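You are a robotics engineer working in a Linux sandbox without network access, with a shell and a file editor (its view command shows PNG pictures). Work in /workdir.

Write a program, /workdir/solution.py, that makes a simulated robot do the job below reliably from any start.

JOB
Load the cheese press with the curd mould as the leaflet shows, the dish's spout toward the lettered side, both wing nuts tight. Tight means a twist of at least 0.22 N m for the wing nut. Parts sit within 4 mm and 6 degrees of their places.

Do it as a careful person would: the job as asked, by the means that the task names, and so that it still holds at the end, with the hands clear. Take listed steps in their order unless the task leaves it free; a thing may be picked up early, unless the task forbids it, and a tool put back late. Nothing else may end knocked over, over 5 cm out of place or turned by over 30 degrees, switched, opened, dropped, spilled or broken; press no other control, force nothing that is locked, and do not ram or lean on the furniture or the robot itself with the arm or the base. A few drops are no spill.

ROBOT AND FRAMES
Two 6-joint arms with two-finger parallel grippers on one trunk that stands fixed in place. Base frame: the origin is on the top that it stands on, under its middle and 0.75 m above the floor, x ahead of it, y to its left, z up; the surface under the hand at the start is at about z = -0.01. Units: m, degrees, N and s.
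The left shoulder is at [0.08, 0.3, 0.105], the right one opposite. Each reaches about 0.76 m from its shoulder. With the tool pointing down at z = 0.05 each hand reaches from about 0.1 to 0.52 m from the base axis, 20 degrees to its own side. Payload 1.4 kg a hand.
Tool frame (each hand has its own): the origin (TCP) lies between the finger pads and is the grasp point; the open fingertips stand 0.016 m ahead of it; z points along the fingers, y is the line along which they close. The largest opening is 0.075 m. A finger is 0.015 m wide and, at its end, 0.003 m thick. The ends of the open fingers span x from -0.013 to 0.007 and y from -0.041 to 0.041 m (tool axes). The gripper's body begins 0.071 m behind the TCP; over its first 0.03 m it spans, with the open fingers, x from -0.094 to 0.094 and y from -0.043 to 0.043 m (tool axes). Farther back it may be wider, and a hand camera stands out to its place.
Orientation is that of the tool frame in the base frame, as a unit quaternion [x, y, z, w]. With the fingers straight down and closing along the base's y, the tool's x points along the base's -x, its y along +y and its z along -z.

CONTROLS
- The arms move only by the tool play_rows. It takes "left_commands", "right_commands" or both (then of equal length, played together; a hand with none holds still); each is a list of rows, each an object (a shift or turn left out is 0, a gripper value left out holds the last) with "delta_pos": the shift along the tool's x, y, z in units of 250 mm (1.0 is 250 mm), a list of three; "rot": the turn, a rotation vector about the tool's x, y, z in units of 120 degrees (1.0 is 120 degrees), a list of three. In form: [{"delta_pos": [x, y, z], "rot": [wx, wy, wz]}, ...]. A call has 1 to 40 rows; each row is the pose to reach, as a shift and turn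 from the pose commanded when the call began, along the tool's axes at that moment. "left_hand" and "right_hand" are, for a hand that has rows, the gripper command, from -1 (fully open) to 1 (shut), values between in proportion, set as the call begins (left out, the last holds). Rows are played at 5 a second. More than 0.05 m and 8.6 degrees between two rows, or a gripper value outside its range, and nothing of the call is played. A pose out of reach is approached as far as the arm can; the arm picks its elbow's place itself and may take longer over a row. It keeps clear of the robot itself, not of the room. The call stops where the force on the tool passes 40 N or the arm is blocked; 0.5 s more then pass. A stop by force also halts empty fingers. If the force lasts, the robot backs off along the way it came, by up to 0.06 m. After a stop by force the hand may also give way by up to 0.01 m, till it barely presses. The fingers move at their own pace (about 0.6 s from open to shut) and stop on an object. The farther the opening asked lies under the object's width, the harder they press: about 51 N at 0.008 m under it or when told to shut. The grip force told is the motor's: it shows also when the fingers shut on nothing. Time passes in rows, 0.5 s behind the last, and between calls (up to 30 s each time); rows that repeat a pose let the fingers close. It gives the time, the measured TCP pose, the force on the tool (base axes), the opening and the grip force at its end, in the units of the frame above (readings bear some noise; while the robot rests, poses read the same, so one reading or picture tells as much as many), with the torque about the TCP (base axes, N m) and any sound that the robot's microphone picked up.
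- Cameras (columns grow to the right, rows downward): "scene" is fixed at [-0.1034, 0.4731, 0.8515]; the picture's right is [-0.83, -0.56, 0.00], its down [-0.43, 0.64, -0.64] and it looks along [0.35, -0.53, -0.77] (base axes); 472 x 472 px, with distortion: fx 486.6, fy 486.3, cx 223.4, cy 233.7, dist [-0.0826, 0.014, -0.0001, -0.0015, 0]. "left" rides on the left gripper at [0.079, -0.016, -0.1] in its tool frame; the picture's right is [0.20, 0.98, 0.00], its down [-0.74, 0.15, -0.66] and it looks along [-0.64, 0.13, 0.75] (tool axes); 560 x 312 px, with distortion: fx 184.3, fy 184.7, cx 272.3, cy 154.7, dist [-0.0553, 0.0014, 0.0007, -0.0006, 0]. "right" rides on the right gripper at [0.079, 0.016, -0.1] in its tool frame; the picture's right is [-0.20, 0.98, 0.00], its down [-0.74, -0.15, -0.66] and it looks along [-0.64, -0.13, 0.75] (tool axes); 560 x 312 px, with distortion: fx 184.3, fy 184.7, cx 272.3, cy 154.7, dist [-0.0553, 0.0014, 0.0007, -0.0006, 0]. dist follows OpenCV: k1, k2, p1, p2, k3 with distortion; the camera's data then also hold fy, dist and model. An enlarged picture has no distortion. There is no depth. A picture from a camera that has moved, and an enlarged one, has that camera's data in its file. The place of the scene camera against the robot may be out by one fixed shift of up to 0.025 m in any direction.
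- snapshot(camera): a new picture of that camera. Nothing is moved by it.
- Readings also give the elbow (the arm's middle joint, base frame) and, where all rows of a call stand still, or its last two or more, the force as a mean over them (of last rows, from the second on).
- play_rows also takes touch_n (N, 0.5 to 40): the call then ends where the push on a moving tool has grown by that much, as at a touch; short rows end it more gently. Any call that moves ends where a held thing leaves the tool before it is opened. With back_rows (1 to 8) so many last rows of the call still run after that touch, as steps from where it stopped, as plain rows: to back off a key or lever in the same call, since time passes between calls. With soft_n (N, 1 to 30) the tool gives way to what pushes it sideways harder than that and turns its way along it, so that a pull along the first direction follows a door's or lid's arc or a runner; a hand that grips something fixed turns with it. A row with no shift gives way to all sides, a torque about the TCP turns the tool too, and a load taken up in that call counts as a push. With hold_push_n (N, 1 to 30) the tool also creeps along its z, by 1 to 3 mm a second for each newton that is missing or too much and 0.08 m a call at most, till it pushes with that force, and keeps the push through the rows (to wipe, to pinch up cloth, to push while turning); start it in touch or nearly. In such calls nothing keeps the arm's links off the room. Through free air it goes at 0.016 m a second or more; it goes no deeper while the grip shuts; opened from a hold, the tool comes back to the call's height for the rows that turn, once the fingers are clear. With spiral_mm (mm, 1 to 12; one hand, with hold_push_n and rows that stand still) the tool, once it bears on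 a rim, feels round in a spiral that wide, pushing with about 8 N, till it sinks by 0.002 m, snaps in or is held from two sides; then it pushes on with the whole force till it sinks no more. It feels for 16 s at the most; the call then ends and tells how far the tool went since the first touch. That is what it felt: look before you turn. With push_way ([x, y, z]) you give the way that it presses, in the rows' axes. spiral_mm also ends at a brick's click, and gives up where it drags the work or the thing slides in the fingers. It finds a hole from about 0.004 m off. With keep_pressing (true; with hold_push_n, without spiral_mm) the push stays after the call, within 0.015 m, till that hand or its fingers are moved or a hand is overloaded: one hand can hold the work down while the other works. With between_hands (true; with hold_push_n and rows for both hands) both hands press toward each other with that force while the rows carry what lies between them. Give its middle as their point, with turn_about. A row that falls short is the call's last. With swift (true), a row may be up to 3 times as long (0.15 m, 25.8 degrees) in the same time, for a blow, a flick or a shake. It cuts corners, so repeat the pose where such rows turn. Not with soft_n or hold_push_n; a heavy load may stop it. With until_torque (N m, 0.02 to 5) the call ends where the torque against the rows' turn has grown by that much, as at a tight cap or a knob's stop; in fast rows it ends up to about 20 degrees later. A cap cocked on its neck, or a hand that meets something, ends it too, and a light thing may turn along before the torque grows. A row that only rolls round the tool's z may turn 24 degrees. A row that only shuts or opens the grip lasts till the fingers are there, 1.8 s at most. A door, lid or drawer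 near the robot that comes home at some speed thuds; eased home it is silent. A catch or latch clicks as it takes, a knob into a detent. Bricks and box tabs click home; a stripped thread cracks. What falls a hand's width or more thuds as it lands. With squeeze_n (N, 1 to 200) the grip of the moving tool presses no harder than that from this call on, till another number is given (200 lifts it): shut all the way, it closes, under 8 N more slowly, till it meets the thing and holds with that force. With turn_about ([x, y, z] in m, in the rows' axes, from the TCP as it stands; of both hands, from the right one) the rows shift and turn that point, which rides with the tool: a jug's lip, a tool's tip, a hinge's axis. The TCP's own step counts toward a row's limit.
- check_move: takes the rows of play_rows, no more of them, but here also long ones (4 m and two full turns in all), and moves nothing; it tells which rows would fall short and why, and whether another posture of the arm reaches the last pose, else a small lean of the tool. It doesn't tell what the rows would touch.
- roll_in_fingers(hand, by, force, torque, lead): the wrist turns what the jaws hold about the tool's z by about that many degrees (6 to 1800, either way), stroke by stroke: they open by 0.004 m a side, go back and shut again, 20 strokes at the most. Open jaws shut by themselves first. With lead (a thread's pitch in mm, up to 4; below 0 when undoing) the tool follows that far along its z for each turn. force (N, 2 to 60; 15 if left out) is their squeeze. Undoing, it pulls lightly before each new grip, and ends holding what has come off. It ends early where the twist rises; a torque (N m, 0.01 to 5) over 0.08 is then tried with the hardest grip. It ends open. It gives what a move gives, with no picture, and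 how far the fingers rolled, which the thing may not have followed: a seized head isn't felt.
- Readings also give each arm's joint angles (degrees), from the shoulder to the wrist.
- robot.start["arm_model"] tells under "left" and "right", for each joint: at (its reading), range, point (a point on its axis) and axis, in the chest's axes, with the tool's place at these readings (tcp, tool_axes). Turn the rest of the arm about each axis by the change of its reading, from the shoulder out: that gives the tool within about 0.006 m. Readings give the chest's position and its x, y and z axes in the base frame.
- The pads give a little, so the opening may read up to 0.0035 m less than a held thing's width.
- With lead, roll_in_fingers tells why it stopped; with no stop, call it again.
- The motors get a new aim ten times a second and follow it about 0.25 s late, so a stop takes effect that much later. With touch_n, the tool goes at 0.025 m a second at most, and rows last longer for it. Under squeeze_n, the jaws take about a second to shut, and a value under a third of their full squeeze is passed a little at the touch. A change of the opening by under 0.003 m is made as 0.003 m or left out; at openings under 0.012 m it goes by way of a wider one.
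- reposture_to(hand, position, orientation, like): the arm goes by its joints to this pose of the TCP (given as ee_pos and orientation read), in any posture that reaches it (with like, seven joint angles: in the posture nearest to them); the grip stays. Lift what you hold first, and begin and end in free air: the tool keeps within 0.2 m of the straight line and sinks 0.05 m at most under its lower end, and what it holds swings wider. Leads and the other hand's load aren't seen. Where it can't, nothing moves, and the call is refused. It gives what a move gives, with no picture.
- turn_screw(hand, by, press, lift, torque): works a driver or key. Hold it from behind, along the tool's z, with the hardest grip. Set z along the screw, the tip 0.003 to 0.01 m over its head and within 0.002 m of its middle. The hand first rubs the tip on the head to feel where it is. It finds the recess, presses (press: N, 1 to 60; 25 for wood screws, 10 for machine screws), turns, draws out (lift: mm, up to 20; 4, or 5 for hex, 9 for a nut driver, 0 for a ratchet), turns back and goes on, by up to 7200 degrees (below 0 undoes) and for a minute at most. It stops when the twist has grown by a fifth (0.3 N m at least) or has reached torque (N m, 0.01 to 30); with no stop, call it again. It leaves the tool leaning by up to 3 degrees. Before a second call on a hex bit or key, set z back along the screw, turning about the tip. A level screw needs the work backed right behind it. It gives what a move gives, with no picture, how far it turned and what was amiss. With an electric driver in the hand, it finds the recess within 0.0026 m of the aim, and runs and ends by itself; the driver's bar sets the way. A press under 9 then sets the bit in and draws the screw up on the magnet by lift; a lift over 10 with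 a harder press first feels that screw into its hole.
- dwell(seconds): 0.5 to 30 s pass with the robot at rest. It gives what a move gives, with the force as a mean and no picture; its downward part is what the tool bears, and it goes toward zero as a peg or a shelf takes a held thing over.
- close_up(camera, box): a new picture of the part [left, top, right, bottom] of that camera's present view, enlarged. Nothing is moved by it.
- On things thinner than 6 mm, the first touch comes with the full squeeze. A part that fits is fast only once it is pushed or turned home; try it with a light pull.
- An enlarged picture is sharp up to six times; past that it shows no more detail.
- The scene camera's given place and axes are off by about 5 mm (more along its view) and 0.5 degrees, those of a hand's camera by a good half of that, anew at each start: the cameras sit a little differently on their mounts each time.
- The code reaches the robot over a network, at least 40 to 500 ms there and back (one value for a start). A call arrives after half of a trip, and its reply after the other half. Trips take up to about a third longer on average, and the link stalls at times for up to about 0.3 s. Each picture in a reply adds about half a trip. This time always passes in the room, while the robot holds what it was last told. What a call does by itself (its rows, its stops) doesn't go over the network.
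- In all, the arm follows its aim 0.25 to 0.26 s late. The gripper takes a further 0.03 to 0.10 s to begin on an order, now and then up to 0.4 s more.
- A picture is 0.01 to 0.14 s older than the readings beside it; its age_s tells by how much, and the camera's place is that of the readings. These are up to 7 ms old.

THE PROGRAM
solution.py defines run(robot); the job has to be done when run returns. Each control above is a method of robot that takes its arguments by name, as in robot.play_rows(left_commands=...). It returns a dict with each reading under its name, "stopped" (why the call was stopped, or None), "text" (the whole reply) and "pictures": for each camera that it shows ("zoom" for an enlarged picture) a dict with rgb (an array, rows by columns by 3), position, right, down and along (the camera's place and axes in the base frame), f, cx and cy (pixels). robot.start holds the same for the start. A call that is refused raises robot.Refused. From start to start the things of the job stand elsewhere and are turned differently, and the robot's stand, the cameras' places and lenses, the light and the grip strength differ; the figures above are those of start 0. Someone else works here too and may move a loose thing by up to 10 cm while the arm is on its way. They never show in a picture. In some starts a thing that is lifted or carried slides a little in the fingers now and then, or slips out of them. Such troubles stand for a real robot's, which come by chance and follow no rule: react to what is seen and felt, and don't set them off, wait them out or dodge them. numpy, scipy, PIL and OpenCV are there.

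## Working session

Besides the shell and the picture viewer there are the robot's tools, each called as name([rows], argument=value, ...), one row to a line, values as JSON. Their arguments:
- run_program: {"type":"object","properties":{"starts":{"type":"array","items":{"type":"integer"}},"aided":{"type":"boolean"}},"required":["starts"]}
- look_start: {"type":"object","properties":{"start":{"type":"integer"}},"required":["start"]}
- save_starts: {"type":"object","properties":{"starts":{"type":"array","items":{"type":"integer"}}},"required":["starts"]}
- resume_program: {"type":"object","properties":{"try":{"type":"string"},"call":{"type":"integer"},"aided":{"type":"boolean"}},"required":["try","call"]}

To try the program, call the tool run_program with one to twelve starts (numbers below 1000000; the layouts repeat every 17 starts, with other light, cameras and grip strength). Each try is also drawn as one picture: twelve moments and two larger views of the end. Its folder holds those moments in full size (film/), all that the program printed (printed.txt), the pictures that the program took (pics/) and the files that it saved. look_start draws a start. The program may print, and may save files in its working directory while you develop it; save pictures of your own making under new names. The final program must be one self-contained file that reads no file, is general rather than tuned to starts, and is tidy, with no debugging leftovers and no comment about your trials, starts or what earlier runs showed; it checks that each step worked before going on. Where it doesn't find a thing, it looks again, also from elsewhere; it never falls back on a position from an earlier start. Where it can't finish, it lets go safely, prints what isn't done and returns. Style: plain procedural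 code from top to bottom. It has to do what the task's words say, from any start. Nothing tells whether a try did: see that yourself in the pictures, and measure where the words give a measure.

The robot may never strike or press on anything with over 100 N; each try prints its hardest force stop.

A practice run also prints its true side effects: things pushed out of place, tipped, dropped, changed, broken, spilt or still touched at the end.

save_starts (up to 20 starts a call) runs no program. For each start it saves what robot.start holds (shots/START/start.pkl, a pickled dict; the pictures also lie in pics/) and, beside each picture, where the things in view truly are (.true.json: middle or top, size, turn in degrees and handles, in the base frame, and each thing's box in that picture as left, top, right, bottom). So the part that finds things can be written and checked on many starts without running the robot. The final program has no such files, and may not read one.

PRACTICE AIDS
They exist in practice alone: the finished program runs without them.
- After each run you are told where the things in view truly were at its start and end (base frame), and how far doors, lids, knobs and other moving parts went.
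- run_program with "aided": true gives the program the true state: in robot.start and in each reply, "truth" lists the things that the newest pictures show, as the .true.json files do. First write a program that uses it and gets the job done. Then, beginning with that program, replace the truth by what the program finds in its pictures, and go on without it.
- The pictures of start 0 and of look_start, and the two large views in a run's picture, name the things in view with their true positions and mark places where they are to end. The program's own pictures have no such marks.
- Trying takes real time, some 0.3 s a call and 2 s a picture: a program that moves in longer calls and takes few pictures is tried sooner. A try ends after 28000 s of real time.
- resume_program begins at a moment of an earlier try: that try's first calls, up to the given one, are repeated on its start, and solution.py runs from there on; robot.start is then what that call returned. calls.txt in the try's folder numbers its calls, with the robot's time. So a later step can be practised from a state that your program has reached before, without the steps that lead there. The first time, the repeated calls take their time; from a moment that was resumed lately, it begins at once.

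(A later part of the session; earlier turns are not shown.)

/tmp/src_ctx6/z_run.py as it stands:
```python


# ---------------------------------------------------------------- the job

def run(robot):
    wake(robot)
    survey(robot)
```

```bash
cd /workdir && cat src/j_handling.py src/z_run.py; cat tools/ev_fallen.py
```

```text
# ---------------------------------------------------------------- taking

def observe(hand, name, slack, views, anew=False):
    """Fits a resting thing in the hand's pictures, which corrects its pose and the arm's errors; False if it doesn't show."""
    T, views = THINGS[name], [past_hand(hand, view) for view in views]
    fit, share, info = fit_part(views, name, T, seeming(hand, T, slack), anew)
    if not convincing(views, name, fit, share, 0.1):
        return False
    turned = gap(T, fit)[5]
    THINGS[name] = adopt(hand, nudged(T, np.r_[np.zeros(5), turned * (abs(turned) > 10)]), fit, info, slack)
    return True


def spot(robot, hand, name):
    """Looks at a loose part where it was last seen and around there; False if it isn't there."""
    T, on_table = THINGS[name], THINGS[name][2, 3] < 0.01
    THINGS[name] = upright(T, 0) if on_table else T
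    for across, yaw in ((0.002, 4), (0.012, 90)):
        slack = spread_of(across, *((0.0004, 0.2) if on_table else (0.001, 1)), 0 if kind_of(name) in ROUND else yaw)
        view = look_at(robot, hand, name, 0.004 + 2 * np.sqrt(np.trace(seeming(hand, T, slack)[:2, :2])))
        if observe(hand, name, slack, [view], anew=yaw > 10):
            return True
    return False


def gripping(hand):
    return ARMS[hand]['opening'] > 0.002


def check_hold(robot, hand, views=()):
    """Fits the held part in the hand's pictures, as it may have shifted between the pads; False if that fails."""
    arm, here = ARMS[hand], tool(hand)
    name, T = arm['load'], here @ arm['hold']
    pads = here @ shift(z=0.008)
    J = np.kron(np.eye(2), here[:3, :3])
    J[:3, 3:] = np.radians(np.cross(here[:3, :3].T, T[:3, 3] - pads[:3, 3]).T)
    for doubt in (1, 2.5, 5) if gripping(hand) else ():
        cov = J @ np.diag((doubt * np.array([0.002, 0.0005, 0.002, 1.5, 3, 1.5])) ** 2) @ J.T
        guesses = [pads @ shift(z=0.002 * doubt * out) @ turn(y=2.5 * doubt * tip) @ inv(pads) @ T
                   for out, tip in ((0, 1), (0, -1), (1, 0), (1, 1), (1, -1))]
        seen = [posed(hand, view) for view in views] if views and doubt == 1 else [look_at(robot, hand, name, 0.006 * doubt)]
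        fit, share, _ = fit_part(seen, name, T, cov, guesses=guesses)
        if convincing(seen, name, fit, share, 0.1):
            arm['hold'] = inv(here) @ fit
            return True
    return False


def take(robot, name, hand, G, opening):
    """Takes the part with the tool at G in its frame and lifts it; False if it has moved or didn't come along."""
    arm, was, top = ARMS[hand], THINGS[name], height_of(name)

    def gripped():
        return upright(THINGS[name]) @ G

    def above(tips):
        return shift(z=tips - carry(G, (0, 0, TIP))[2]) @ gripped()

    travel(robot, hand, leaned(hand, above(max(0.11 - was[2, 3], top + 0.03)), room=4))
    arm['halt'] = None
    for tips in (top + 0.016, top + 0.006):
        if not spot(robot, hand, name):
            forget(name)
            return False
        moved = gap(was, THINGS[name])
        if np.linalg.norm(moved[:2]) > 0.015 or abs(moved[5]) > 10:
            return False
        settle(robot, hand, above(tips), 0.003, tries=2)
    glide(robot, hand, gripped(), 0.25, free=False)
    for _ in range(3):
        if arm['halt'] or settle(robot, hand, gripped(), 0.0012, tries=3) > 0.004:
            arm['shunned'].append(angles(hand, gripped()))
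            glide(robot, hand, above(top + 0.02))
            return False
        if not spot(robot, hand, name) or np.linalg.norm(gap(tool(hand), gripped())[:3]) < 0.0022:
            break
    jaws(robot, hand, 0)
    offset = inv(tool(hand)) @ THINGS[name]
    arm.update(load=name, hold=shift(y=inv(G)[1, 3] - offset[1, 3]) @ offset, release=opening, light=arm['sag'].copy())
    loosen(hand, 0.3)
    glide(robot, hand, shift(z=0.04) @ tool(hand), 0.3)
    if check_hold(robot, hand):
        return True
    if gripping(hand):
        glide(robot, hand, was @ inv(offset), 0.3, free=False)
        let_go(robot, hand)
    return False


def let_go(robot, hand):
    """Opens the jaws and draws them up out of the part."""
    arm = ARMS[hand]
    name = arm['load']
    THINGS[name] = pose_of(name)
    jaws(robot, hand, arm['release'])
    arm.update(load=None, sag=arm['light'])
    loosen(hand, 0.3)
    rise = THINGS[name][2, 3] + height_of(name) + 0.018 - carry(tool(hand), (0, 0, TIP))[2]
    glide(robot, hand, shift(z=rise) @ tool(hand), 0.3)


def holder(name):
    return next(hand for hand, arm in ARMS.items() if arm['load'] == name)


# ---------------------------------------------------------------- placing

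def best_turn(hand, goal, turned, rise, skip=()):
    """The goal, turned in the way that suits the present hold best."""
    arm, goals = ARMS[hand], goal @ turns(2, turned)
    return turned[np.argmin(strain(hand, arm['load'], goals @ inv(arm['hold']), arm['release'], rise, skip))]


def marks_of(hand):
    """The points of the held part's foot that have to meet their places, in the tool's frame."""
    arm = ARMS[hand]
    return carry(arm['hold'], [(0, y, 0) for y in (RODS if arm['load'] == 'bar' else [0])])


def holding_at(hand, T):
    """The tool's pose that has the held part at T, tipped as far as the wrist needs."""
    return tool(hand, leaned(hand, T @ inv(ARMS[hand]['hold']), T[:3, 3]))


def set_down(robot, hand, goal):
    """Lowers the held part to the table at goal."""
    name = ARMS[hand]['load']
    goal = goal @ turn(z=best_turn(hand, goal, ALIKE[kind_of(name)], 0.03))
    travel(robot, hand, angles(hand, holding_at(hand, shift(z=0.07) @ goal)))
    check_hold(robot, hand)
    settle(robot, hand, holding_at(hand, shift(z=0.012) @ goal), 0.004, marks_of(hand), 1)
    if not gripping(hand):
        raise Trouble(f'the {name} has slipped out')
    glide(robot, hand, holding_at(hand, shift(z=-0.004) @ goal), 0.1, free=False)
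    let_go(robot, hand)
    THINGS[name] = upright(THINGS[name], 0)
    if kind_of(name) in FALLEN:
        forget(name)


def rods_for(name):
    return RODS if name == 'bar' else [y for y, nut in zip(RODS, PARTS[5:]) if nut == name]


def in_sight(hand, T, points):
    """The share of the points that the hand's camera would see past the held part with the tool at T."""
    arm = ARMS[hand]
    view = dict(CAMERAS[hand], T=T @ arm['mount'])
    cover = [(fingers(arm['opening'])[1], T), (SHAPES[kind_of(arm['load'])], T @ arm['hold'])]
    return np.mean(in_picture(view, pixel(view, points), 10) & ~covered(cover, view['T'][:3, 3], points))


def lookout(hand, over):
    """Joint readings that hold the part at over, or beside it if it would hide the knob or rods that it goes on."""
    name = ARMS[hand]['load']
    rings = [ring(0.008, ROD_TOP, y=y) for y in rods_for(name)] + [ring(0.014, 0.113)] * (name == 'block')
    if not rings:
        return angles(hand, holding_at(hand, over))
    points = carry(THINGS['press'], np.vstack(rings)[:, :3])
    steps = corners(np.arange(-5, 6) * 0.014, np.arange(-3, 4) * 0.02, [0])
    q = np.array([angles(hand, holding_at(hand, over @ shift(*step))) for step in steps])
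    able = (spare(hand, q) > 2) & (arm_room(hand, q, solids(skip=[name])) > 0.015)
    seen = np.array([in_sight(hand, T, points) for T in tool(hand, q)])
    return q[np.argmax(able * (1 + seen) - 3 * np.linalg.norm(steps, axis=1))]


def sight_seat(robot, hand, press_too=True):
    """Looks at the held part, the press and what the part goes on."""
    name = ARMS[hand]['load']
    support = SEAT[kind_of(name)][0]
    views = [look_at(robot, hand, thing, 0.006) for thing in (name, support) if thing != 'press']
    for y in rods_for(name):
        rod = carry(THINGS['press'], rod_end(y)[:, :3])
        if in_sight(hand, tool(hand), rod) > 0.1:
            views.append(close_up(robot, hand, rod, 0.012))
    if not check_hold(robot, hand, views):
        raise Trouble(f'the {name} has slipped')
    if press_too:
        sight_press(robot, hand, views)
    if support != 'press':
        observe(hand, support, spread_of(0.0007, 0.0004, 0.3, 0), views)


def lifted(hand, seat):
    """How high the held part's foot still is above its seat."""
    return carry(tool(hand), marks_of(hand))[:, 2].max() - seat[2, 3]


def lower(robot, hand, seat, height):
    """Eases the held part toward so high above its seat, and gives how high it then is."""
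    ease(robot, hand, angles(hand, holding_at(hand, shift(z=height) @ seat)), free=False)
    return lifted(hand, seat)


def stir(robot, hand, seat, radius):
    """Rubs the held part lightly round its seat's mouth in a spiral, out one way and in the other, so that it drops in."""
    name = ARMS[hand]['load']
    T = upright(seat, pose_of(name)[2, 3] - 0.004)
    out = np.linspace(0.001, radius, int(radius / 0.00017))
    size, a = np.r_[out, out[::-1], 0], np.r_[out, out[::-1] + 0.0006, 0] * 2 * np.pi / 0.0012
    swing = np.degrees(size / ROD_Y) * 0.7 * np.sin(0.62 * a) * (name == 'bar')
    path = [angles(hand, holding_at(hand, nudged(T, np.r_[r * np.cos(b), r * np.sin(b), 0, 0, 0, w])))
            for r, b, w in zip(size, a, swing)]
    drive(robot, hand, path, free=False)


def line_up(robot, hand, turned, hover, press_too=True):
    """Brings the held part to hover just over its seat's mouth, turned by so much; gives the seat as last seen.

    Without press_too, the press is looked at only from beside the seat, where the part hides less of it.
    """
    name = ARMS[hand]['load']
    depth = SEAT[kind_of(name)][2]

    def over(height):
        return shift(z=depth + height) @ seat_of(name) @ turn(z=turned)

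    travel(robot, hand, lookout(hand, over(0.03)))
    sight_seat(robot, hand)
    if name in ('block', 'bar'):
        glide(robot, hand, tool(hand, lookout(hand, over(0.022))))
        sight_seat(robot, hand)
        glide(robot, hand, holding_at(hand, over(0.022)))
    settle(robot, hand, holding_at(hand, over(0.013)), 0.002, marks_of(hand), 2)
    for look in range(5):
        sight_seat(robot, hand, press_too)
        T = holding_at(hand, over(hover))
        miss = carry(tool(hand), marks_of(hand)) - carry(T, marks_of(hand))
        if np.linalg.norm(miss * (1, 1, 0.3), axis=1).max() < 0.0008 + 0.0002 * look:
            break
        if settle(robot, hand, T, 0.0008, marks_of(hand), 3) > 0.006:
            raise Trouble(f'the {name} cannot be brought over its place')
    return over(-depth)


def sink(robot, hand, seat, depth):
    """Lowers the held part into its seat's mouth, rubbing it about if it catches; False if it stays out."""
    lower(robot, hand, seat, depth - 0.007)
    for radius in (0.003, 0.005, None):
        if depth > 0.01 and depth - 0.009 < lifted(hand, seat) < depth:
            lower(robot, hand, seat, depth - 0.013)
        if lifted(hand, seat) < depth - (0.009 if depth > 0.01 else 0.003):
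            return True
        if radius:
            stir(robot, hand, seat, radius)
    return False


def place(robot, name):
    """Sets the held part on its seat, as near to the press's middle as that lets it go."""
    hand, depth = holder(name), SEAT[name][2]
    for attempt in range(4):
        turned = best_turn(hand, seat_of(name), end_turns(name), depth + 0.006, ['mould'])
        seat = line_up(robot, hand, turned, 0.004, name != 'bar' or attempt % 2 == 0)
        if sink(robot, hand, seat, depth):
            home = shift(*THINGS['press'][:2, 3] - seat[:2, 3]) @ seat
            if depth > 0.01:
                glide(robot, hand, holding_at(hand, shift(z=0.006) @ home), 0.15, free=False)
                for height in (0.003, -0.001):
                    lower(robot, hand, home, height)
            if lifted(hand, home) < 0.012:
                return let_go(robot, hand)
        glide(robot, hand, holding_at(hand, shift(z=depth + 0.03) @ seat), 0.2)
    raise Trouble(f'the {name} does not go into its place')


def shows_seated(robot, hand, name):
    """Whether the hand's camera shows the part in its place."""
    seat = seat_of(name)
    seat = seat @ turn(z=min(ALIKE[name], key=lambda a: abs(wrap(yaw_of(inv(seat) @ THINGS[name]) - a))))
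    views = [look_at(robot, hand, name)]
    sight_press(robot, hand, views)
    for guess in (upright(THINGS[name], seat[2, 3]), seat, THINGS[name]):
        THINGS[name] = guess
        if observe(hand, name, spread_of(0.002, 0.001, 0.8, 0 if name in ROUND else 2), views):
            off = gap(seat, THINGS[name])
            return (np.linalg.norm(THINGS[name][:2, 3] - THINGS['press'][:2, 3]) < 0.003 and off[2] < 0.0025
                    and np.linalg.norm(off[3:5]) < (1.5 if name == 'dish' else 2.5) and (name in ROUND or abs(off[5]) < 3)
                    and (name != 'dish' or spout_shows([posed(hand, views[0])], THINGS[name])))
    return False


def seated(robot, name):
    """Whether the part shows in its place, from where the hand at work is or else from elsewhere."""
    hand = min(HANDS, key=lambda hand: (ARMS[hand]['parked'], np.linalg.norm(ARMS[hand]['foot'] - THINGS['press'][:2, 3])))
    tried = [ARMS[hand]['q']]
    while not shows_seated(robot, hand, name):
        if len(tried) == 3 or not go_look(robot, hand, skin(name, seat_of(name))[:, :3], avoid=tried):
            return False
        tried.append(ARMS[hand]['q'])
    return True


def in_the_way(name):
    """A loose part that stands where this one has to go, or None."""
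    body = skin(kind_of(name), seat_of(name))[:, :3]
    for other in PARTS:
        if other in THINGS and other not in PLACED + [name]:
            if distance(body, [(THINGS[other] @ frame, *sizes) for frame, *sizes in BULK[kind_of(other)]]).min() < 0.006:
                return other
    return None


def next_move(name):
    """The part to take next, which is a fallen one, one in this one's way or itself; its stopover or None; and the grip."""
    fallen = next((thing for thing in THINGS if kind_of(thing) in FALLEN), None)
    moved = fallen or in_the_way(name) or name
    grip = best_grip(name, seat_of(name), end_turns(name), True) if moved == name else [np.inf]
    strained, aside = raised(moved) if fallen else stopover(moved) if grip[0] > 5.5 else (np.inf, None)
    if strained + 2.5 < grip[0]:
        grip = best_grip(moved, aside, ALIKE[kind_of(moved)], False)
    else:
        aside = None
    if grip[0] > 40:
        raise Trouble(f'the {moved} is out of reach')
    return moved, aside, grip[1:]


def permitted(robot, hand, T):
    """Whether the robot, which keeps its own distance from itself, would bring the tool down to T with room to spare."""
    park(robot, other_than(hand))
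    way = route(hand, leaned(hand, shift(z=0.1) @ T, room=4))
    if way is None:
        return False
    around = [leaned(hand, shift(*step) @ T) for step in corners((-0.005, 0.005), (-0.005, 0.005), [0])]
    path = np.vstack([way[::len(way) // 34 + 1], way[-1], around])
    return 'fall short' not in robot.check_move(**rows_for(hand, in_range(hand, path)))['text']


def get(robot, name):
    """Takes the part in a grip that suits its seat, or first moves it or what is in its way; False if it isn't held yet."""
    for _ in range(25):
        moved, aside, (hand, G, opening) = next_move(name)
        bearings_taken(robot, hand)
        jaws(robot, hand, opening)
        if permitted(robot, hand, THINGS[moved] @ G):
            taken = take(robot, moved, hand, G, opening)
            if taken and aside is not None:
                set_down(robot, hand, aside)
            return taken and aside is None
        ARMS[hand]['shunned'].append(angles(hand, THINGS[moved] @ G))
    raise Trouble(f'the {name} cannot be got at')


def empty_hands(robot):
    """After a mishap: sets down what a hand still holds, and forgets the place of what it has lost."""
    for hand, arm in ARMS.items():
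        name = arm['load']
        if name and gripping(hand):
            arm['shunned'].append(arm['q'])
            set_down(robot, hand, THINGS[name] if THINGS[name][2, 3] < 0.01 else stopover(name)[1])
        elif name:
            forget(name)
            arm.update(load=None, sag=arm['light'])
            park(robot, hand)


def bring(robot, name, put, check):
    """Takes the part and has put() set it in its place, over again until check() finds it there."""
    why = f'the {name} does not sit right'
    for _ in range(12):
        try:
            empty_hands(robot)
            find(robot)
            if name in THINGS and np.linalg.norm(gap(seat_of(name), THINGS[name])[:3]) < 0.015 and check(robot, name):
                return PLACED.append(name)
            if not missing() and get(robot, name):
                put(robot, name)
        except Trouble as trouble:
            why = trouble
    raise Trouble(why)


# ---------------------------------------------------------------- the job

def put_down_here(robot, hand):
    """Lowers what the hand holds straight down till it rests on something, and lets go."""
    name = ARMS[hand]['load']
    body, obstacles = skin(kind_of(name), pose_of(name))[:, :3], solids(skip=[name])
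    drop = next(z for z in np.arange(0, 1, 0.002) if distance(body - z * UP, obstacles).min() <= 0)
    glide(robot, hand, shift(z=-drop) @ tool(hand), 0.15, free=False)
    let_go(robot, hand)


def withdraw(robot):
    """Sets down what is still held and takes the hands clear."""
    with suppress(Trouble):
        empty_hands(robot)
    for hand in sorted(HANDS, key=lambda hand: ARMS[hand]['load'] is None):
        with suppress(Trouble):
            if ARMS[hand]['load']:
                put_down_here(robot, hand)
            park(robot, hand)


def run(robot):
    wake(robot)
    try:
        survey(robot)
        for name in PARTS[:5]:
            bring(robot, name, place, seated)
        pair_nuts()
        for name in PARTS[5:]:
            bring(robot, name, start_thread, run_down)
        tighten(robot)
    except Trouble as trouble:
        undone = [f'placing the {name}' for name in PARTS if name not in PLACED] + ['tightening the nuts']
        print(f'Stopped, because {trouble}. Not done: {", ".join(undone)}.')
    withdraw(robot)
import sys,time;sys.path.insert(0,'/workdir/tools')
from dbg import *
g=load_src();globals().update({k:v for k,v in g.items() if k not in('mm',)});ims=[]
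for s in (0,2,4,6,8,12,15):
    V=views(f'/workdir/runs/029_start{s}');d=V[-1];v=d['view']
    S=pickle.load(open(f'/workdir/runs/029_start{s}/state_dropped.pkl','rb'));THINGS.clear()
    for k in S:
        if k!='PLACED': g[k].update(S[k])
    forget('block');t0=time.time();R=rolled(v)
    tr=[np.array(t['centre'][:2])+ERRORS['mean'][:2] for t in d['truth'] if 'block' in t['name']]
    print(s,'%.0fs'%(time.time()-t0),[('%.2f'%a,round(1e3*np.linalg.norm(T[:2,3]-tr[0])) if tr else None) for a,T in R[:4]])
```

```bash
cd /workdir && cat src/a_geometry.py src/b_shapes.py src/c_vision.py
```

```text
"""Loads the cheese press: dish, mould, follower, block, bar and two wing nuts.

Every part has a small model of its edges. The scene camera finds the parts on
the table; the hand cameras fit the models again from close by, so that each
grip and each placing is steered by what the hand itself sees.
"""
from contextlib import suppress
from itertools import product

import cv2
import numpy as np
from scipy.spatial import ConvexHull
from scipy.spatial.transform import Rotation

# ---------------------------------------------------------------- frames

UP = np.array([0.0, 0.0, 1.0])
DOWN = np.diag([-1.0, 1.0, -1.0, 1.0])


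def shift(x=0.0, y=0.0, z=0.0):
    T = np.eye(4)
    T[:3, 3] = x, y, z
    return T


def turn(x=0.0, y=0.0, z=0.0):
    """The frame turned by a rotation vector in degrees."""
    T = np.eye(4)
    T[:3, :3] = cv2.Rodrigues(np.radians([x, y, z]))[0]
    return T


def turns(axis, degrees):
    """A frame for each of the angles, turned about the x, y or z axis (0, 1 or 2)."""
    a = np.radians(degrees)
    T = np.tile(np.eye(4), np.shape(a) + (1, 1))
    i, j = (axis + 1) % 3, (axis + 2) % 3
    T[..., i, i] = T[..., j, j] = np.cos(a)
    T[..., i, j], T[..., j, i] = -np.sin(a), np.sin(a)
    return T


def inv(T):
    U = np.eye(4)
    U[:3, :3] = T[:3, :3].T
    U[:3, 3] = -T[:3, :3].T @ T[:3, 3]
    return U


def carry(T, points):
    return np.asarray(points) @ T[:3, :3].T + T[:3, 3]


def rotvec(T):
    return Rotation.from_matrix(T[:3, :3]).as_rotvec(degrees=True)


def yaw_of(T):
    return np.degrees(np.arctan2(T[1, 0] - T[0, 1], T[0, 0] + T[1, 1]))


def tilt_of(T):
    return np.degrees(np.arccos(np.clip(T[2, 2], -1, 1)))


def upright(T, z=None):
    """The frame T stood level, at height z if given."""
    return shift(T[0, 3], T[1, 3], T[2, 3] if z is None else z) @ turn(z=yaw_of(T))


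def nudged(T, step):
    """T moved about its own origin by a shift (m) and a turn (degrees) in the outer axes."""
    U = turn(*step[3:]) @ T
    U[:3, 3] = T[:3, 3] + step[:3]
    return U


def gap(A, B):
    """The step for nudged() that takes A to B."""
    return np.r_[B[:3, 3] - A[:3, 3], rotvec(B @ inv(A))]


def wrap(angle):
    return (angle + 180) % 360 - 180


def unit(v):
    return v / np.maximum(np.linalg.norm(v, axis=-1, keepdims=True), 1e-12)


# ---------------------------------------------------------------- shapes
# A part's frame lies in the middle of its foot, z up. An edge is a set of rows
# (point, tangent, outward direction, radius, facing, light):
#   radius  above 0 for the axis of a round body whose two contours are meant
#   facing  1 or -1 if it shows only where its outward side faces the eye or faces away
#   light   1 or -1 if the outer or the inner side is known to be the lighter one

BASE_TOP, ROD_TOP, ROD_Y = 0.030, 0.170, 0.095


def ring(r, z, facing=0, light=0, y=0.0, n=None):
    a = np.linspace(0, 2 * np.pi, n or max(16, int(r * 1300)), endpoint=False)
    c, s, o = np.cos(a), np.sin(a), np.zeros(len(a))
    return np.c_[r * c, y + r * s, o + z, -s, c, o, c, s, o, o, o + facing, o + light]


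def line(p, q, out, facing=0, light=0, radius=0.0, pitch=0.005):
    p, q = np.array(p, float), np.array(q, float)
    n = max(3, int(np.linalg.norm(q - p) / pitch))
    points = p + np.outer((np.arange(n) + 0.5) / n, q - p)
    return np.c_[points, np.tile(np.r_[unit(q - p), out, radius, facing, light], (n, 1))]


def tube(p, q, radius, light=0, pitch=0.005):
    return np.vstack([line(p, q, (0, 0, 0), 0, light, s * radius, pitch) for s in (1, -1)])


def oblong(a, b, z, edge, **how):
    """The four sides of a level rectangle with half sides a and b, made by edge()."""
    sides = [((s * a, -b, z), (s * a, b, z), (s, 0, 0)) for s in (1, -1)]
    sides += [((-a, s * b, z), (a, s * b, z), (0, s, 0)) for s in (1, -1)]
    return np.vstack([edge(*(side if edge is line else side[:2]), **how) for side in sides])


def corners(xs, ys, zs):
    return np.array([(x, y, z) for x in xs for y in ys for z in zs], float)


def shape(edges, cans=(), lumps=()):
    """cans are upright tubes (x, y, inner r, outer r, foot, top), lumps convex sets of points."""
    return dict(edges=np.vstack(edges) if len(edges) else np.zeros((0, 12)), cans=list(cans),
                lumps=[np.unique(ConvexHull(p).equations.round(6), axis=0) for p in lumps])


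def wing_edges():
    edges = []
    for s in (1, -1):
        for (r0, z0), (r1, z1) in zip(WING, WING[1:]):
            out = unit(np.array([s * (z1 - z0), 0, r0 - r1]))
            edges += [line((s * r0, y, z0), (s * r1, y, z1), out, pitch=0.002) for y in (0.0018, -0.0018)]
    return edges


def rod_end(y):
    return np.vstack([tube((0, y, 0.15), (0, y, 0.168), 0.004, pitch=0.002), ring(0.003, ROD_TOP, light=-1, y=y, n=24),
                      ring(0.004, ROD_TOP - 0.001, -1, y=y, n=24)])


def board_edges():
    corner = carry(BOARD, [(0, -0.21, 0), (0, -0.21, 0.297), (0, 0.21, 0.297), (0, 0.21, 0)])
    return [line(p, q, unit(p + q - 2 * corner.mean(0)), pitch=0.008) for p, q in zip(corner, np.roll(corner, 1, 0))]


RODS = (ROD_Y, -ROD_Y)
WING = np.array([(8, 4), (13.8, 4), (21.2, 13), (21.1, 16.5), (19.3, 21.7), (17.3, 23.3), (12.6, 22.8), (8, 13.4)]) / 1000
BOARD = shift(z=0.008) @ turn(y=30.5)
SPOUT = [line((0.060, s * y, 0.020), (0.088, s * y, 0.020), (0, s, 0), light=k, pitch=0.002)
         for s in (1, -1) for y, k in ((0.011, -1), (0.009, 1))]
SHAPES = dict(
    leaflet=shape(board_edges(), [], [carry(BOARD, corners((0.001, 0.01), (-0.21, 0.21), (0, 0.297)))]),
    press=shape(
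        [oblong(0.067, 0.127, 0.027, tube, radius=0.003),
         oblong(0.069, 0.129, 0.029, line, facing=1, light=-1, pitch=0.012),
         ring(0.066, 0.034, -1), ring(0.0592, 0.034, 1), ring(0.0592, 0.030, -1, -1), ring(0.066, 0.030, 1, 1)]
        + [ring(0.0085, 0.032, y=y) for y in RODS]
        + [tube((0, y, 0.04), (0, y, 0.15), 0.004) for y in RODS] + [rod_end(y) for y in RODS],
        [(0, y, 0, 0.0038, 0.03, 0.1688) for y in RODS],
        [corners((-0.068, 0.068), (-0.128, 0.128), (0, 0.0285))]),
    dish=shape(
        [ring(0.058, 0.020, light=-1), ring(0.0562, 0.020, light=1), ring(0.0445, 0.0025, -1, -1),
         ring(0.045, 0.007, -1, 1), ring(0.058, 0.0025, 1)] + SPOUT,
        [(0, 0, 0.0565, 0.0578, 0, 0.0197), (0, 0, 0, 0.0578, 0, 0.002)],
        [corners((0.058, 0.088), (-0.0105, 0.0105), (0.011, 0.019))]),
    mould=shape(
        [ring(0.0425, 0.080, light=-1), ring(0.040, 0.080, light=1), ring(0.0425, 0.001, 1),
         tube((0, 0, 0.004), (0, 0, 0.078), 0.0425)],
        [(0, 0, 0.0403, 0.0422, 0, 0.0797), (0, 0, 0, 0.0422, 0, 0.052)]),
    follower=shape(
        [ring(0.038, 0.008, light=0), ring(0.038, 0.0015, 1), ring(0.009, 0.028, light=-1),
         ring(0.011, 0.008, 1, 1), tube((0, 0, 0.010), (0, 0, 0.026), 0.011, 1, 0.003)],
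        [(0, 0, 0, 0.0377, 0, 0.0077), (0, 0, 0, 0.0107, 0, 0.026)]),
    block=shape(
        [ring(0.0237, 0.050, n=60), ring(0.024, 0.0005, 1, n=60), tube((0, 0, 0.002), (0, 0, 0.048), 0.024, pitch=0.003)],
        [(0, 0, 0, 0.0235, 0, 0.0495)]),
    bar=shape(
        [oblong(0.019, 0.120, 0.018, line, light=0, pitch=0.004), oblong(0.019, 0.120, 0.0, line, facing=1, pitch=0.008)]
        + [ring(0.005, 0.018, light=1, y=y, n=20) for y in RODS],
        [], [corners((-0.0187, 0.0187), (-0.1197, 0.1197), (0, 0.0177))]),
    nut=shape(
        [ring(0.0042, 0.013, light=1, n=24), ring(0.0078, 0.013, light=-1, n=24), ring(0.012, 0.002, -1, n=32),
         ring(0.012, 0.0, 1, n=32)] + wing_edges(),
        [(0, 0, 0, 0.0076, 0, 0.0127), (0, 0, 0, 0.0117, 0, 0.0017)],
        [np.array([(s * r, y, z) for y in (-0.0016, 0.0016) for r, z in 0.97 * WING + 0.0004]) for s in (1, -1)]))


def joined(bodies):
    """Bodies, each at its pose, as one; those with cans have to stand upright."""
    whole = shape([])
    for body, T in bodies:
        e, R = body['edges'], T[:3, :3].T
        whole['edges'] = np.vstack([whole['edges'], np.c_[carry(T, e[:, :3]), e[:, 3:6] @ R, e[:, 6:9] @ R, e[:, 9:]]])
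        whole['cans'] += [(*carry(T, (x, y, 0))[:2], inner, outer, foot + T[2, 3], top + T[2, 3])
                          for x, y, inner, outer, foot, top in body['cans']]
        whole['lumps'] += [planes @ inv(T) for planes in body['lumps']]
    return whole


def toppled(kind, edges, T):
    """A part's shape with these edges, fallen over to pose T."""
    cans = [np.vstack([ring(radius, z, n=16)[:, :3] for z in ends]) for _, _, _, radius, *ends in SHAPES[kind]['cans']]
    body = shape(edges, lumps=cans)
    return joined([(dict(body, lumps=body['lumps'] + SHAPES[kind]['lumps']), T)])


# A part that has fallen over counts as a kind of its own, with a level frame on the table. A turn about -y raises it.
FALLEN = {'block-lying': shift(-0.025, 0, 0.024) @ turn(y=90), 'block-upturned': shift(z=0.05) @ turn(y=180),
          'nut-lying': shift(z=0.0048) @ turn(y=112) @ shift(z=-0.015) @ turn(z=90)}
SHAPES['block-upturned'] = SHAPES['block']
SHAPES['block-lying'] = toppled('block', [ring(0.0238, z, n=48) for z in (-0.0001, 0.05)]
                                + [tube((0, 0, 0.002), (0, 0, 0.048), 0.024, pitch=0.003)], FALLEN['block-lying'])
SHAPES['nut-lying'] = toppled('nut', [ring(0.012, z, n=32) for z in (-0.0001, 0.002)] + [ring(0.0042, -0.0001, light=1, n=24)]
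                              + wing_edges(), FALLEN['nut-lying'])


def outline(body, eye):
    """Points, tangents, outward directions and light sides of the edges as seen from eye."""
    e = body['edges']
    P, along, out = e[:, :3].copy(), e[:, 3:6], e[:, 6:9].copy()
    k = e[:, 9] != 0
    sight = eye - P[k]
    sight -= along[k] * np.sum(sight * along[k], 1, keepdims=True)
    lean = np.minimum(np.abs(e[k, 9:10]) / np.linalg.norm(sight, axis=1, keepdims=True), 0.99)
    out[k] = np.sign(e[k, 9:10]) * np.cross(along[k], unit(sight)) * np.sqrt(1 - lean ** 2) + unit(sight) * lean
    P[k] += np.abs(e[k, 9:10]) * out[k]
    shown = e[:, 10] * np.sum(out * (eye - P), 1) >= 0
    shown &= ~hidden(body, eye, P)
    return P[shown], along[shown], out[shown], e[shown, 11]


def hidden(body, eye, P):
    """Which of the points P the body hides from eye (all in the body's frame)."""
    ray = eye - P
    ray = np.where(np.abs(ray) < 1e-9, 1e-9, ray)
    result = np.zeros(len(P), bool)
    for x, y, inner, outer, foot, top in body['cans']:
        slab = np.sort([(foot - P[:, 2]) / ray[:, 2], (top - P[:, 2]) / ray[:, 2]], axis=0)
        off = P[:, :2] - (x, y)
        a = np.sum(ray[:, :2] ** 2, 1)
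        mid = -np.sum(off * ray[:, :2], 1) / a
        miss = np.sum(off ** 2, 1) / a - mid ** 2
        wide, narrow = (np.sqrt(np.maximum(r * r / a - miss, 0)) for r in (outer, inner))
        first = np.maximum(np.maximum(slab[0], mid - wide), 0)
        last = np.minimum(np.minimum(slab[1], mid + wide), 1)
        result |= (first < last) & ((first < mid - narrow) | (last > mid + narrow))
    for planes in body['lumps']:
        rate = ray @ planes[:, :3].T
        cut = -(P @ planes[:, :3].T + planes[:, 3]) / np.where(np.abs(rate) < 1e-12, 1e-12, rate)
        first = np.maximum(np.where(rate < 0, cut, 0).max(1), 0)
        last = np.minimum(np.where(rate >= 0, cut, 1).min(1), 1)
        result |= first < last
    return result


# ---------------------------------------------------------------- pictures

def make_view(picture):
    T = np.eye(4)
    u, _, vt = np.linalg.svd(np.array([picture['right'], picture['down'], picture['along']]).T)
    T[:3, :3], T[:3, 3] = u @ vt, picture['position']
    rgb = np.asarray(picture['rgb'], np.float32) / 255
    lab = cv2.GaussianBlur(cv2.cvtColor(rgb, cv2.COLOR_RGB2LAB), (0, 0), 0.9)
    return dict(T=T, lab=lab, rgb=rgb, f=np.array([picture['f'], picture.get('fy', picture['f'])]),
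                centre=np.array([picture['cx'], picture['cy']]), dist=picture.get('dist'), cover=[], open=np.ones((1, 1), np.float32))


def pixel(view, P):
    q = carry(inv(view['T']), P)
    xy = q[..., :2] / np.maximum(q[..., 2:], 1e-3)
    if view['dist'] is not None:
        r2 = np.minimum(np.sum(xy ** 2, -1, keepdims=True), 5.0)
        xy = xy * (1 + view['dist'][0] * r2 + view['dist'][1] * r2 ** 2)
    return xy * view['f'] + view['centre']


def in_picture(view, uv, border=2):
    h, w = view['lab'].shape[:2]
    return np.all((uv >= border) & (uv < (w - 1 - border, h - 1 - border)), axis=-1)


def sample(image, uv):
    uv = np.asarray(uv, np.float32)
    return cv2.remap(image, uv[..., 0], uv[..., 1], cv2.INTER_LINEAR, borderMode=cv2.BORDER_REPLICATE)


def traced(view, body, T, others=()):
    """The body's visible edge points at pose T: place, pixel, outward normal in the picture, light side."""
    eye = view['T'][:3, 3]
    P, along, out, light = outline(body, carry(inv(T), eye))
    P, along, out = carry(T, P), along @ T[:3, :3].T, out @ T[:3, :3].T
    uv = pixel(view, P)
    shown = in_picture(view, uv, 4)
    if len(P):
        shown &= sample(view['open'], uv[None])[0] > 0.5
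    for other, U in list(others) + view['cover']:
        shown &= ~hidden(other, carry(inv(U), eye), carry(inv(U), P))
    way = pixel(view, P + 1e-4 * along) - uv
    normal = unit(way[:, ::-1] * (1, -1))
    normal *= np.sign(np.sum(normal * (pixel(view, P + 1e-4 * out) - uv), 1) + 1e-12)[:, None]
    return P[shown], uv[shown], normal[shown], light[shown]


def edge_profiles(view, uv, normal, light, reach):
    """Across each edge point: where the picture has edges that run the same way, and how clear they are."""
    s = np.arange(-np.ceil(reach) - 1, np.ceil(reach) + 1.1, 1.0)
    spots = uv[:, None] + normal[:, None] * s[:, None]
    side = 1.5 * normal[:, None, ::-1] * (1, -1)
    a, b, c = (sample(view['lab'], spots + k * side) for k in (-1, 0, 1))
    across = np.gradient(a + b + c, axis=1) / 3
    size = np.linalg.norm(across, axis=2)
    lengthwise = np.linalg.norm(c - a, axis=2) / 3
    clear = size ** 2 / (size ** 2 + 1.5 ** 2 + 3 * lengthwise ** 2) * (0.6 + 0.4 * size / (size + 5))
    clear *= np.where(light[:, None] * across[..., 0] < 0, 0.1, 1.0) * sample(view['open'], spots)
    left, mid, right = size[:, :-2], size[:, 1:-1], size[:, 2:]
    peak = (mid >= left) & (mid > right) & in_picture(view, spots[:, 1:-1], 1)
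    where = s[1:-1] + np.clip(0.5 * (right - left) / np.maximum(2 * mid - left - right, 1e-6), -0.5, 0.5)
    return where, clear[:, 1:-1] * peak


def spread_of(across, up, tilt, yaw):
    """The covariance of a pose that may be off by so many m and degrees."""
    return np.diag(np.maximum([across, across, up, tilt, tilt, yaw], 1e-5) ** 2)


def refine(views, body, T, cov, reach=0.006, others=(), anchor=None):
    """Fits the body's edges to the pictures from pose T on; cov tells how far it may be from anchor.

    Gives the pose, the share of its edges that were found, and the information
    that the pictures hold on the pose.
    """
    anchor = T if anchor is None else anchor
    prior = np.linalg.inv(cov)
    share, info = 0.0, np.zeros((6, 6))
    for width in np.r_[np.geomspace(reach, 0.0008, 5), 0.0004]:
        rows = []
        for view in views:
            P, uv, normal, light = traced(view, body, T, others)
            if len(P) < 4:
                continue
            rate = np.stack([np.sum((pixel(view, P + 1e-4 * e) - uv) * normal, 1) / 1e-4 for e in np.eye(3)], 1)
            J = np.c_[rate, np.radians(np.cross(P - T[:3, 3], rate))]
            spread = np.maximum(0.5 * width * np.linalg.norm(rate, axis=1), 0.8)
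            rows.append((J, spread, *edge_profiles(view, uv, normal, light, min(2.5 * spread.max() + 1, 60))))
        if not rows:
            return T, 0.0, np.zeros((6, 6))
        step, offset = np.zeros(6), gap(anchor, T)
        for _ in range(8):
            info, pull, found = np.zeros((6, 6)), np.zeros(6), []
            for J, spread, where, clear in rows:
                miss = where - (J @ step)[:, None]
                vote = clear * np.exp(-0.5 * (miss / spread[:, None]) ** 2)
                total = vote.sum(1)
                weight = total / (total + 0.3) / (3 * spread ** 2)
                info += J.T @ (J * weight[:, None])
                pull += J.T @ (weight * np.sum(vote * miss, 1) / (total + 1e-9))
                found.append(np.max(clear * np.exp(-0.5 * (miss / (spread[:, None] + 0.4)) ** 4), 1))
            step += np.linalg.solve(info + prior, pull - prior @ (offset + step))
        T, share = nudged(T, step), float(np.mean(np.concatenate(found)))
    return T, share, info


def agreement(view, body, T, others=(), within=0.001):
    """The share of the body's edges that the picture shows within so much of pose T."""
    _, uv, normal, light = traced(view, body, T, others)
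    if len(uv) < 4:
        return 0.0
    reach = max(1.2, within * view['f'][0] / np.linalg.norm(T[:3, 3] - view['T'][:3, 3]))
    where, clear = edge_profiles(view, uv, normal, light, 1.5 * reach)
    return float(np.sum(np.max(clear * np.exp(-0.5 * (where / reach) ** 2), 1)) / (len(uv) + 5))


def slide(view, body, T, span, turned=(0,), others=(), keep=3):
    """The best few poses for the body's edges within span of T, shifted level and turned about the vertical."""
    scale = view['f'][0] / np.linalg.norm(T[:3, 3] - view['T'][:3, 3])
    pitch = max(span / 14, 1.2 / scale)
    lab = cv2.GaussianBlur(view['lab'], (0, 0), max(0.5, 0.25 * pitch * scale))
    field = cv2.GaussianBlur(edge_field(lab), (0, 0), 0.5 * pitch * scale)
    n = int(np.ceil(span / pitch))
    grid = np.stack(np.meshgrid(*[np.arange(-n, n + 1) * pitch] * 2, [0.0]), -1).reshape(-1, 3)
    boundless = dict(view, lab=np.empty((10 ** 5, 10 ** 5, 0)), centre=view['centre'] + 5e4, open=np.ones((1, 1), np.float32))
    tried = []
    for angle in turned:
        U = nudged(T, np.r_[0, 0, 0, 0, 0, angle])
        P, _, normal, light = traced(boundless, body, U, others)
        if len(P) < 8:
            continue
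        P, normal = P[::len(P) // 150 + 1], normal[::len(P) // 150 + 1]
        uv = pixel(view, P + grid[:, None])
        double = np.c_[normal[:, 0] ** 2 - normal[:, 1] ** 2, 2 * normal[:, 0] * normal[:, 1]]
        score = np.mean(np.sum(sample(field, uv) * double, 2) * in_picture(view, uv) * sample(view['open'], uv), 1)
        tried += [(score[k], np.r_[grid[k], 0, 0, angle]) for k in np.argsort(-score)[:40]]
    best = []
    for _, step in sorted(tried, key=lambda t: -t[0]):
        if all(np.linalg.norm(step[:2] - b[:2]) > 2.5 * pitch or abs(step[5] - b[5]) > 12 for b in best):
            best.append(step)
            if len(best) == keep:
                break
    return [nudged(T, step) for step in best]


def edge_field(lab):
    """Thin edges as vectors of twice their direction's angle, so that either light side counts alike."""
    gx, gy = (cv2.Sobel(lab, cv2.CV_32F, *k, scale=0.125) for k in ((1, 0), (0, 1)))
    field = np.dstack([np.sum(gx * gx - gy * gy, 2), np.sum(2 * gx * gy, 2)])
    power = np.sum(gx * gx + gy * gy, 2)
    return field / (power + cv2.GaussianBlur(power, (0, 0), 3) + 1.0)[..., None]


def plan_view(view, z, pitch):
    """The picture as seen from straight above, true for things at height z, and each cell's place."""
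    X, Y = np.meshgrid(np.arange(-0.15, 0.80, pitch), np.arange(-0.92, 0.92, pitch))
    P = np.dstack([X, Y, np.full_like(X, z)])
    uv = pixel(view, P)
    seen = in_picture(view, uv) & (carry(inv(view['T']), P)[..., 2] > 0.03)
    scale = view['f'][0] / abs(view['T'][2, 3] - z)
    return sample(cv2.GaussianBlur(view['lab'], (0, 0), max(0.3, 0.25 * pitch * scale)), uv), seen, P


def likeness(kind, lab):
    """From 0 to 1, how well colours suit the part's top."""
    kind, L, a, b = standing(kind), lab[..., 0], lab[..., 1], lab[..., 2]
    chroma = np.hypot(a, b)
    if kind == 'follower':
        return np.clip((-b - 10) / 12, 0, 1)
    if kind == 'nut':
        return np.clip((b - 16) / 16, 0, 1) * np.clip((b - a) / 12, 0, 1)
    if kind in ('dish', 'mould'):
        return np.clip((L - 25) / 25, 0, 1) * np.clip((38 - chroma) / 14, 0, 1) * np.clip((b + 25) / 10, 0, 1)
    if kind == 'block':
        return np.clip((a + b + 4) / 10, 0, 1)
    return np.clip((a + b - 2) / 12, 0, 1) * np.clip((L - 15) / 15, 0, 1)


# The height of each part's clearest level outline, and the turns that are searched.
OUTLINES = dict(press=(0.030, range(-90, 90, 4)), dish=(0.020, [0]), mould=(0.080, [0]), follower=(0.008, [0]),
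                block=(0.050, [0]), bar=(0.018, range(-90, 90, 3)), nut=(0.011, [0]))


def sightings(view, kind, table, count):
    """The likeliest places of a part anywhere on the table, as (score, pose), best first."""
    z, turns = OUTLINES[kind]
    pitch = 0.002 if kind in ('nut', 'block') else 0.003
    lab, seen, P = plan_view(view, table + z, pitch)
    colour = likeness(kind, lab).astype(np.float32)
    if kind == 'nut':
        yellow = np.where(seen, lab[..., 2] + 30 * colour, 0).astype(np.float32)
        spot = yellow - cv2.morphologyEx(yellow, cv2.MORPH_OPEN, np.ones((17, 17), np.uint8))
        best = cv2.GaussianBlur(spot, (0, 0), 3.5) / 40
        angle = np.zeros_like(best)
    else:
        field = cv2.GaussianBlur(edge_field(lab) * seen[..., None], (0, 0), 0.8).astype(np.float32)
        e = SHAPES[kind]['edges']
        e = e[(np.abs(e[:, 2] - z) < 0.0045) & (e[:, 5] == 0)]
        if kind == 'dish':
            e = e[np.hypot(e[:, 0], e[:, 1]) < 0.059]
        n = int(np.hypot(e[:, 0], e[:, 1]).max() / pitch) + 2
        best, angle = np.zeros(seen.shape, np.float32), np.zeros(seen.shape)
        for a in turns:
            R = turn(z=a)
            cells = np.round(carry(R, e[:, :3]) / pitch).astype(int) + n
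            across = 2 * (np.arctan2(e[:, 4], e[:, 3]) + np.radians(a + 90))
            score = 0
            for k, part in enumerate((np.cos(across), np.sin(across))):
                kernel = np.zeros((2 * n + 1, 2 * n + 1), np.float32)
                np.add.at(kernel, (cells[:, 1], cells[:, 0]), part / len(e))
                score = score + cv2.filter2D(field[..., k], -1, kernel, borderType=cv2.BORDER_CONSTANT)
            angle[score > best] = a
            best = np.maximum(best, score)
        best = 3 * best * (0.2 + 0.8 * cv2.blur(colour, (9, 9)))
    best = best * seen * (np.hypot(P[..., 0] - 0.06, np.abs(P[..., 1]) - 0.3) < 0.70)
    found = []
    for _ in range(count):
        k = np.unravel_index(np.argmax(best), best.shape)
        if best[k] <= 0:
            break
        found.append((float(best[k]), shift(P[k][0], P[k][1], table) @ turn(z=angle[k])))
        best[np.linalg.norm(P - P[k], axis=2) < 0.035] = 0
    return found
```

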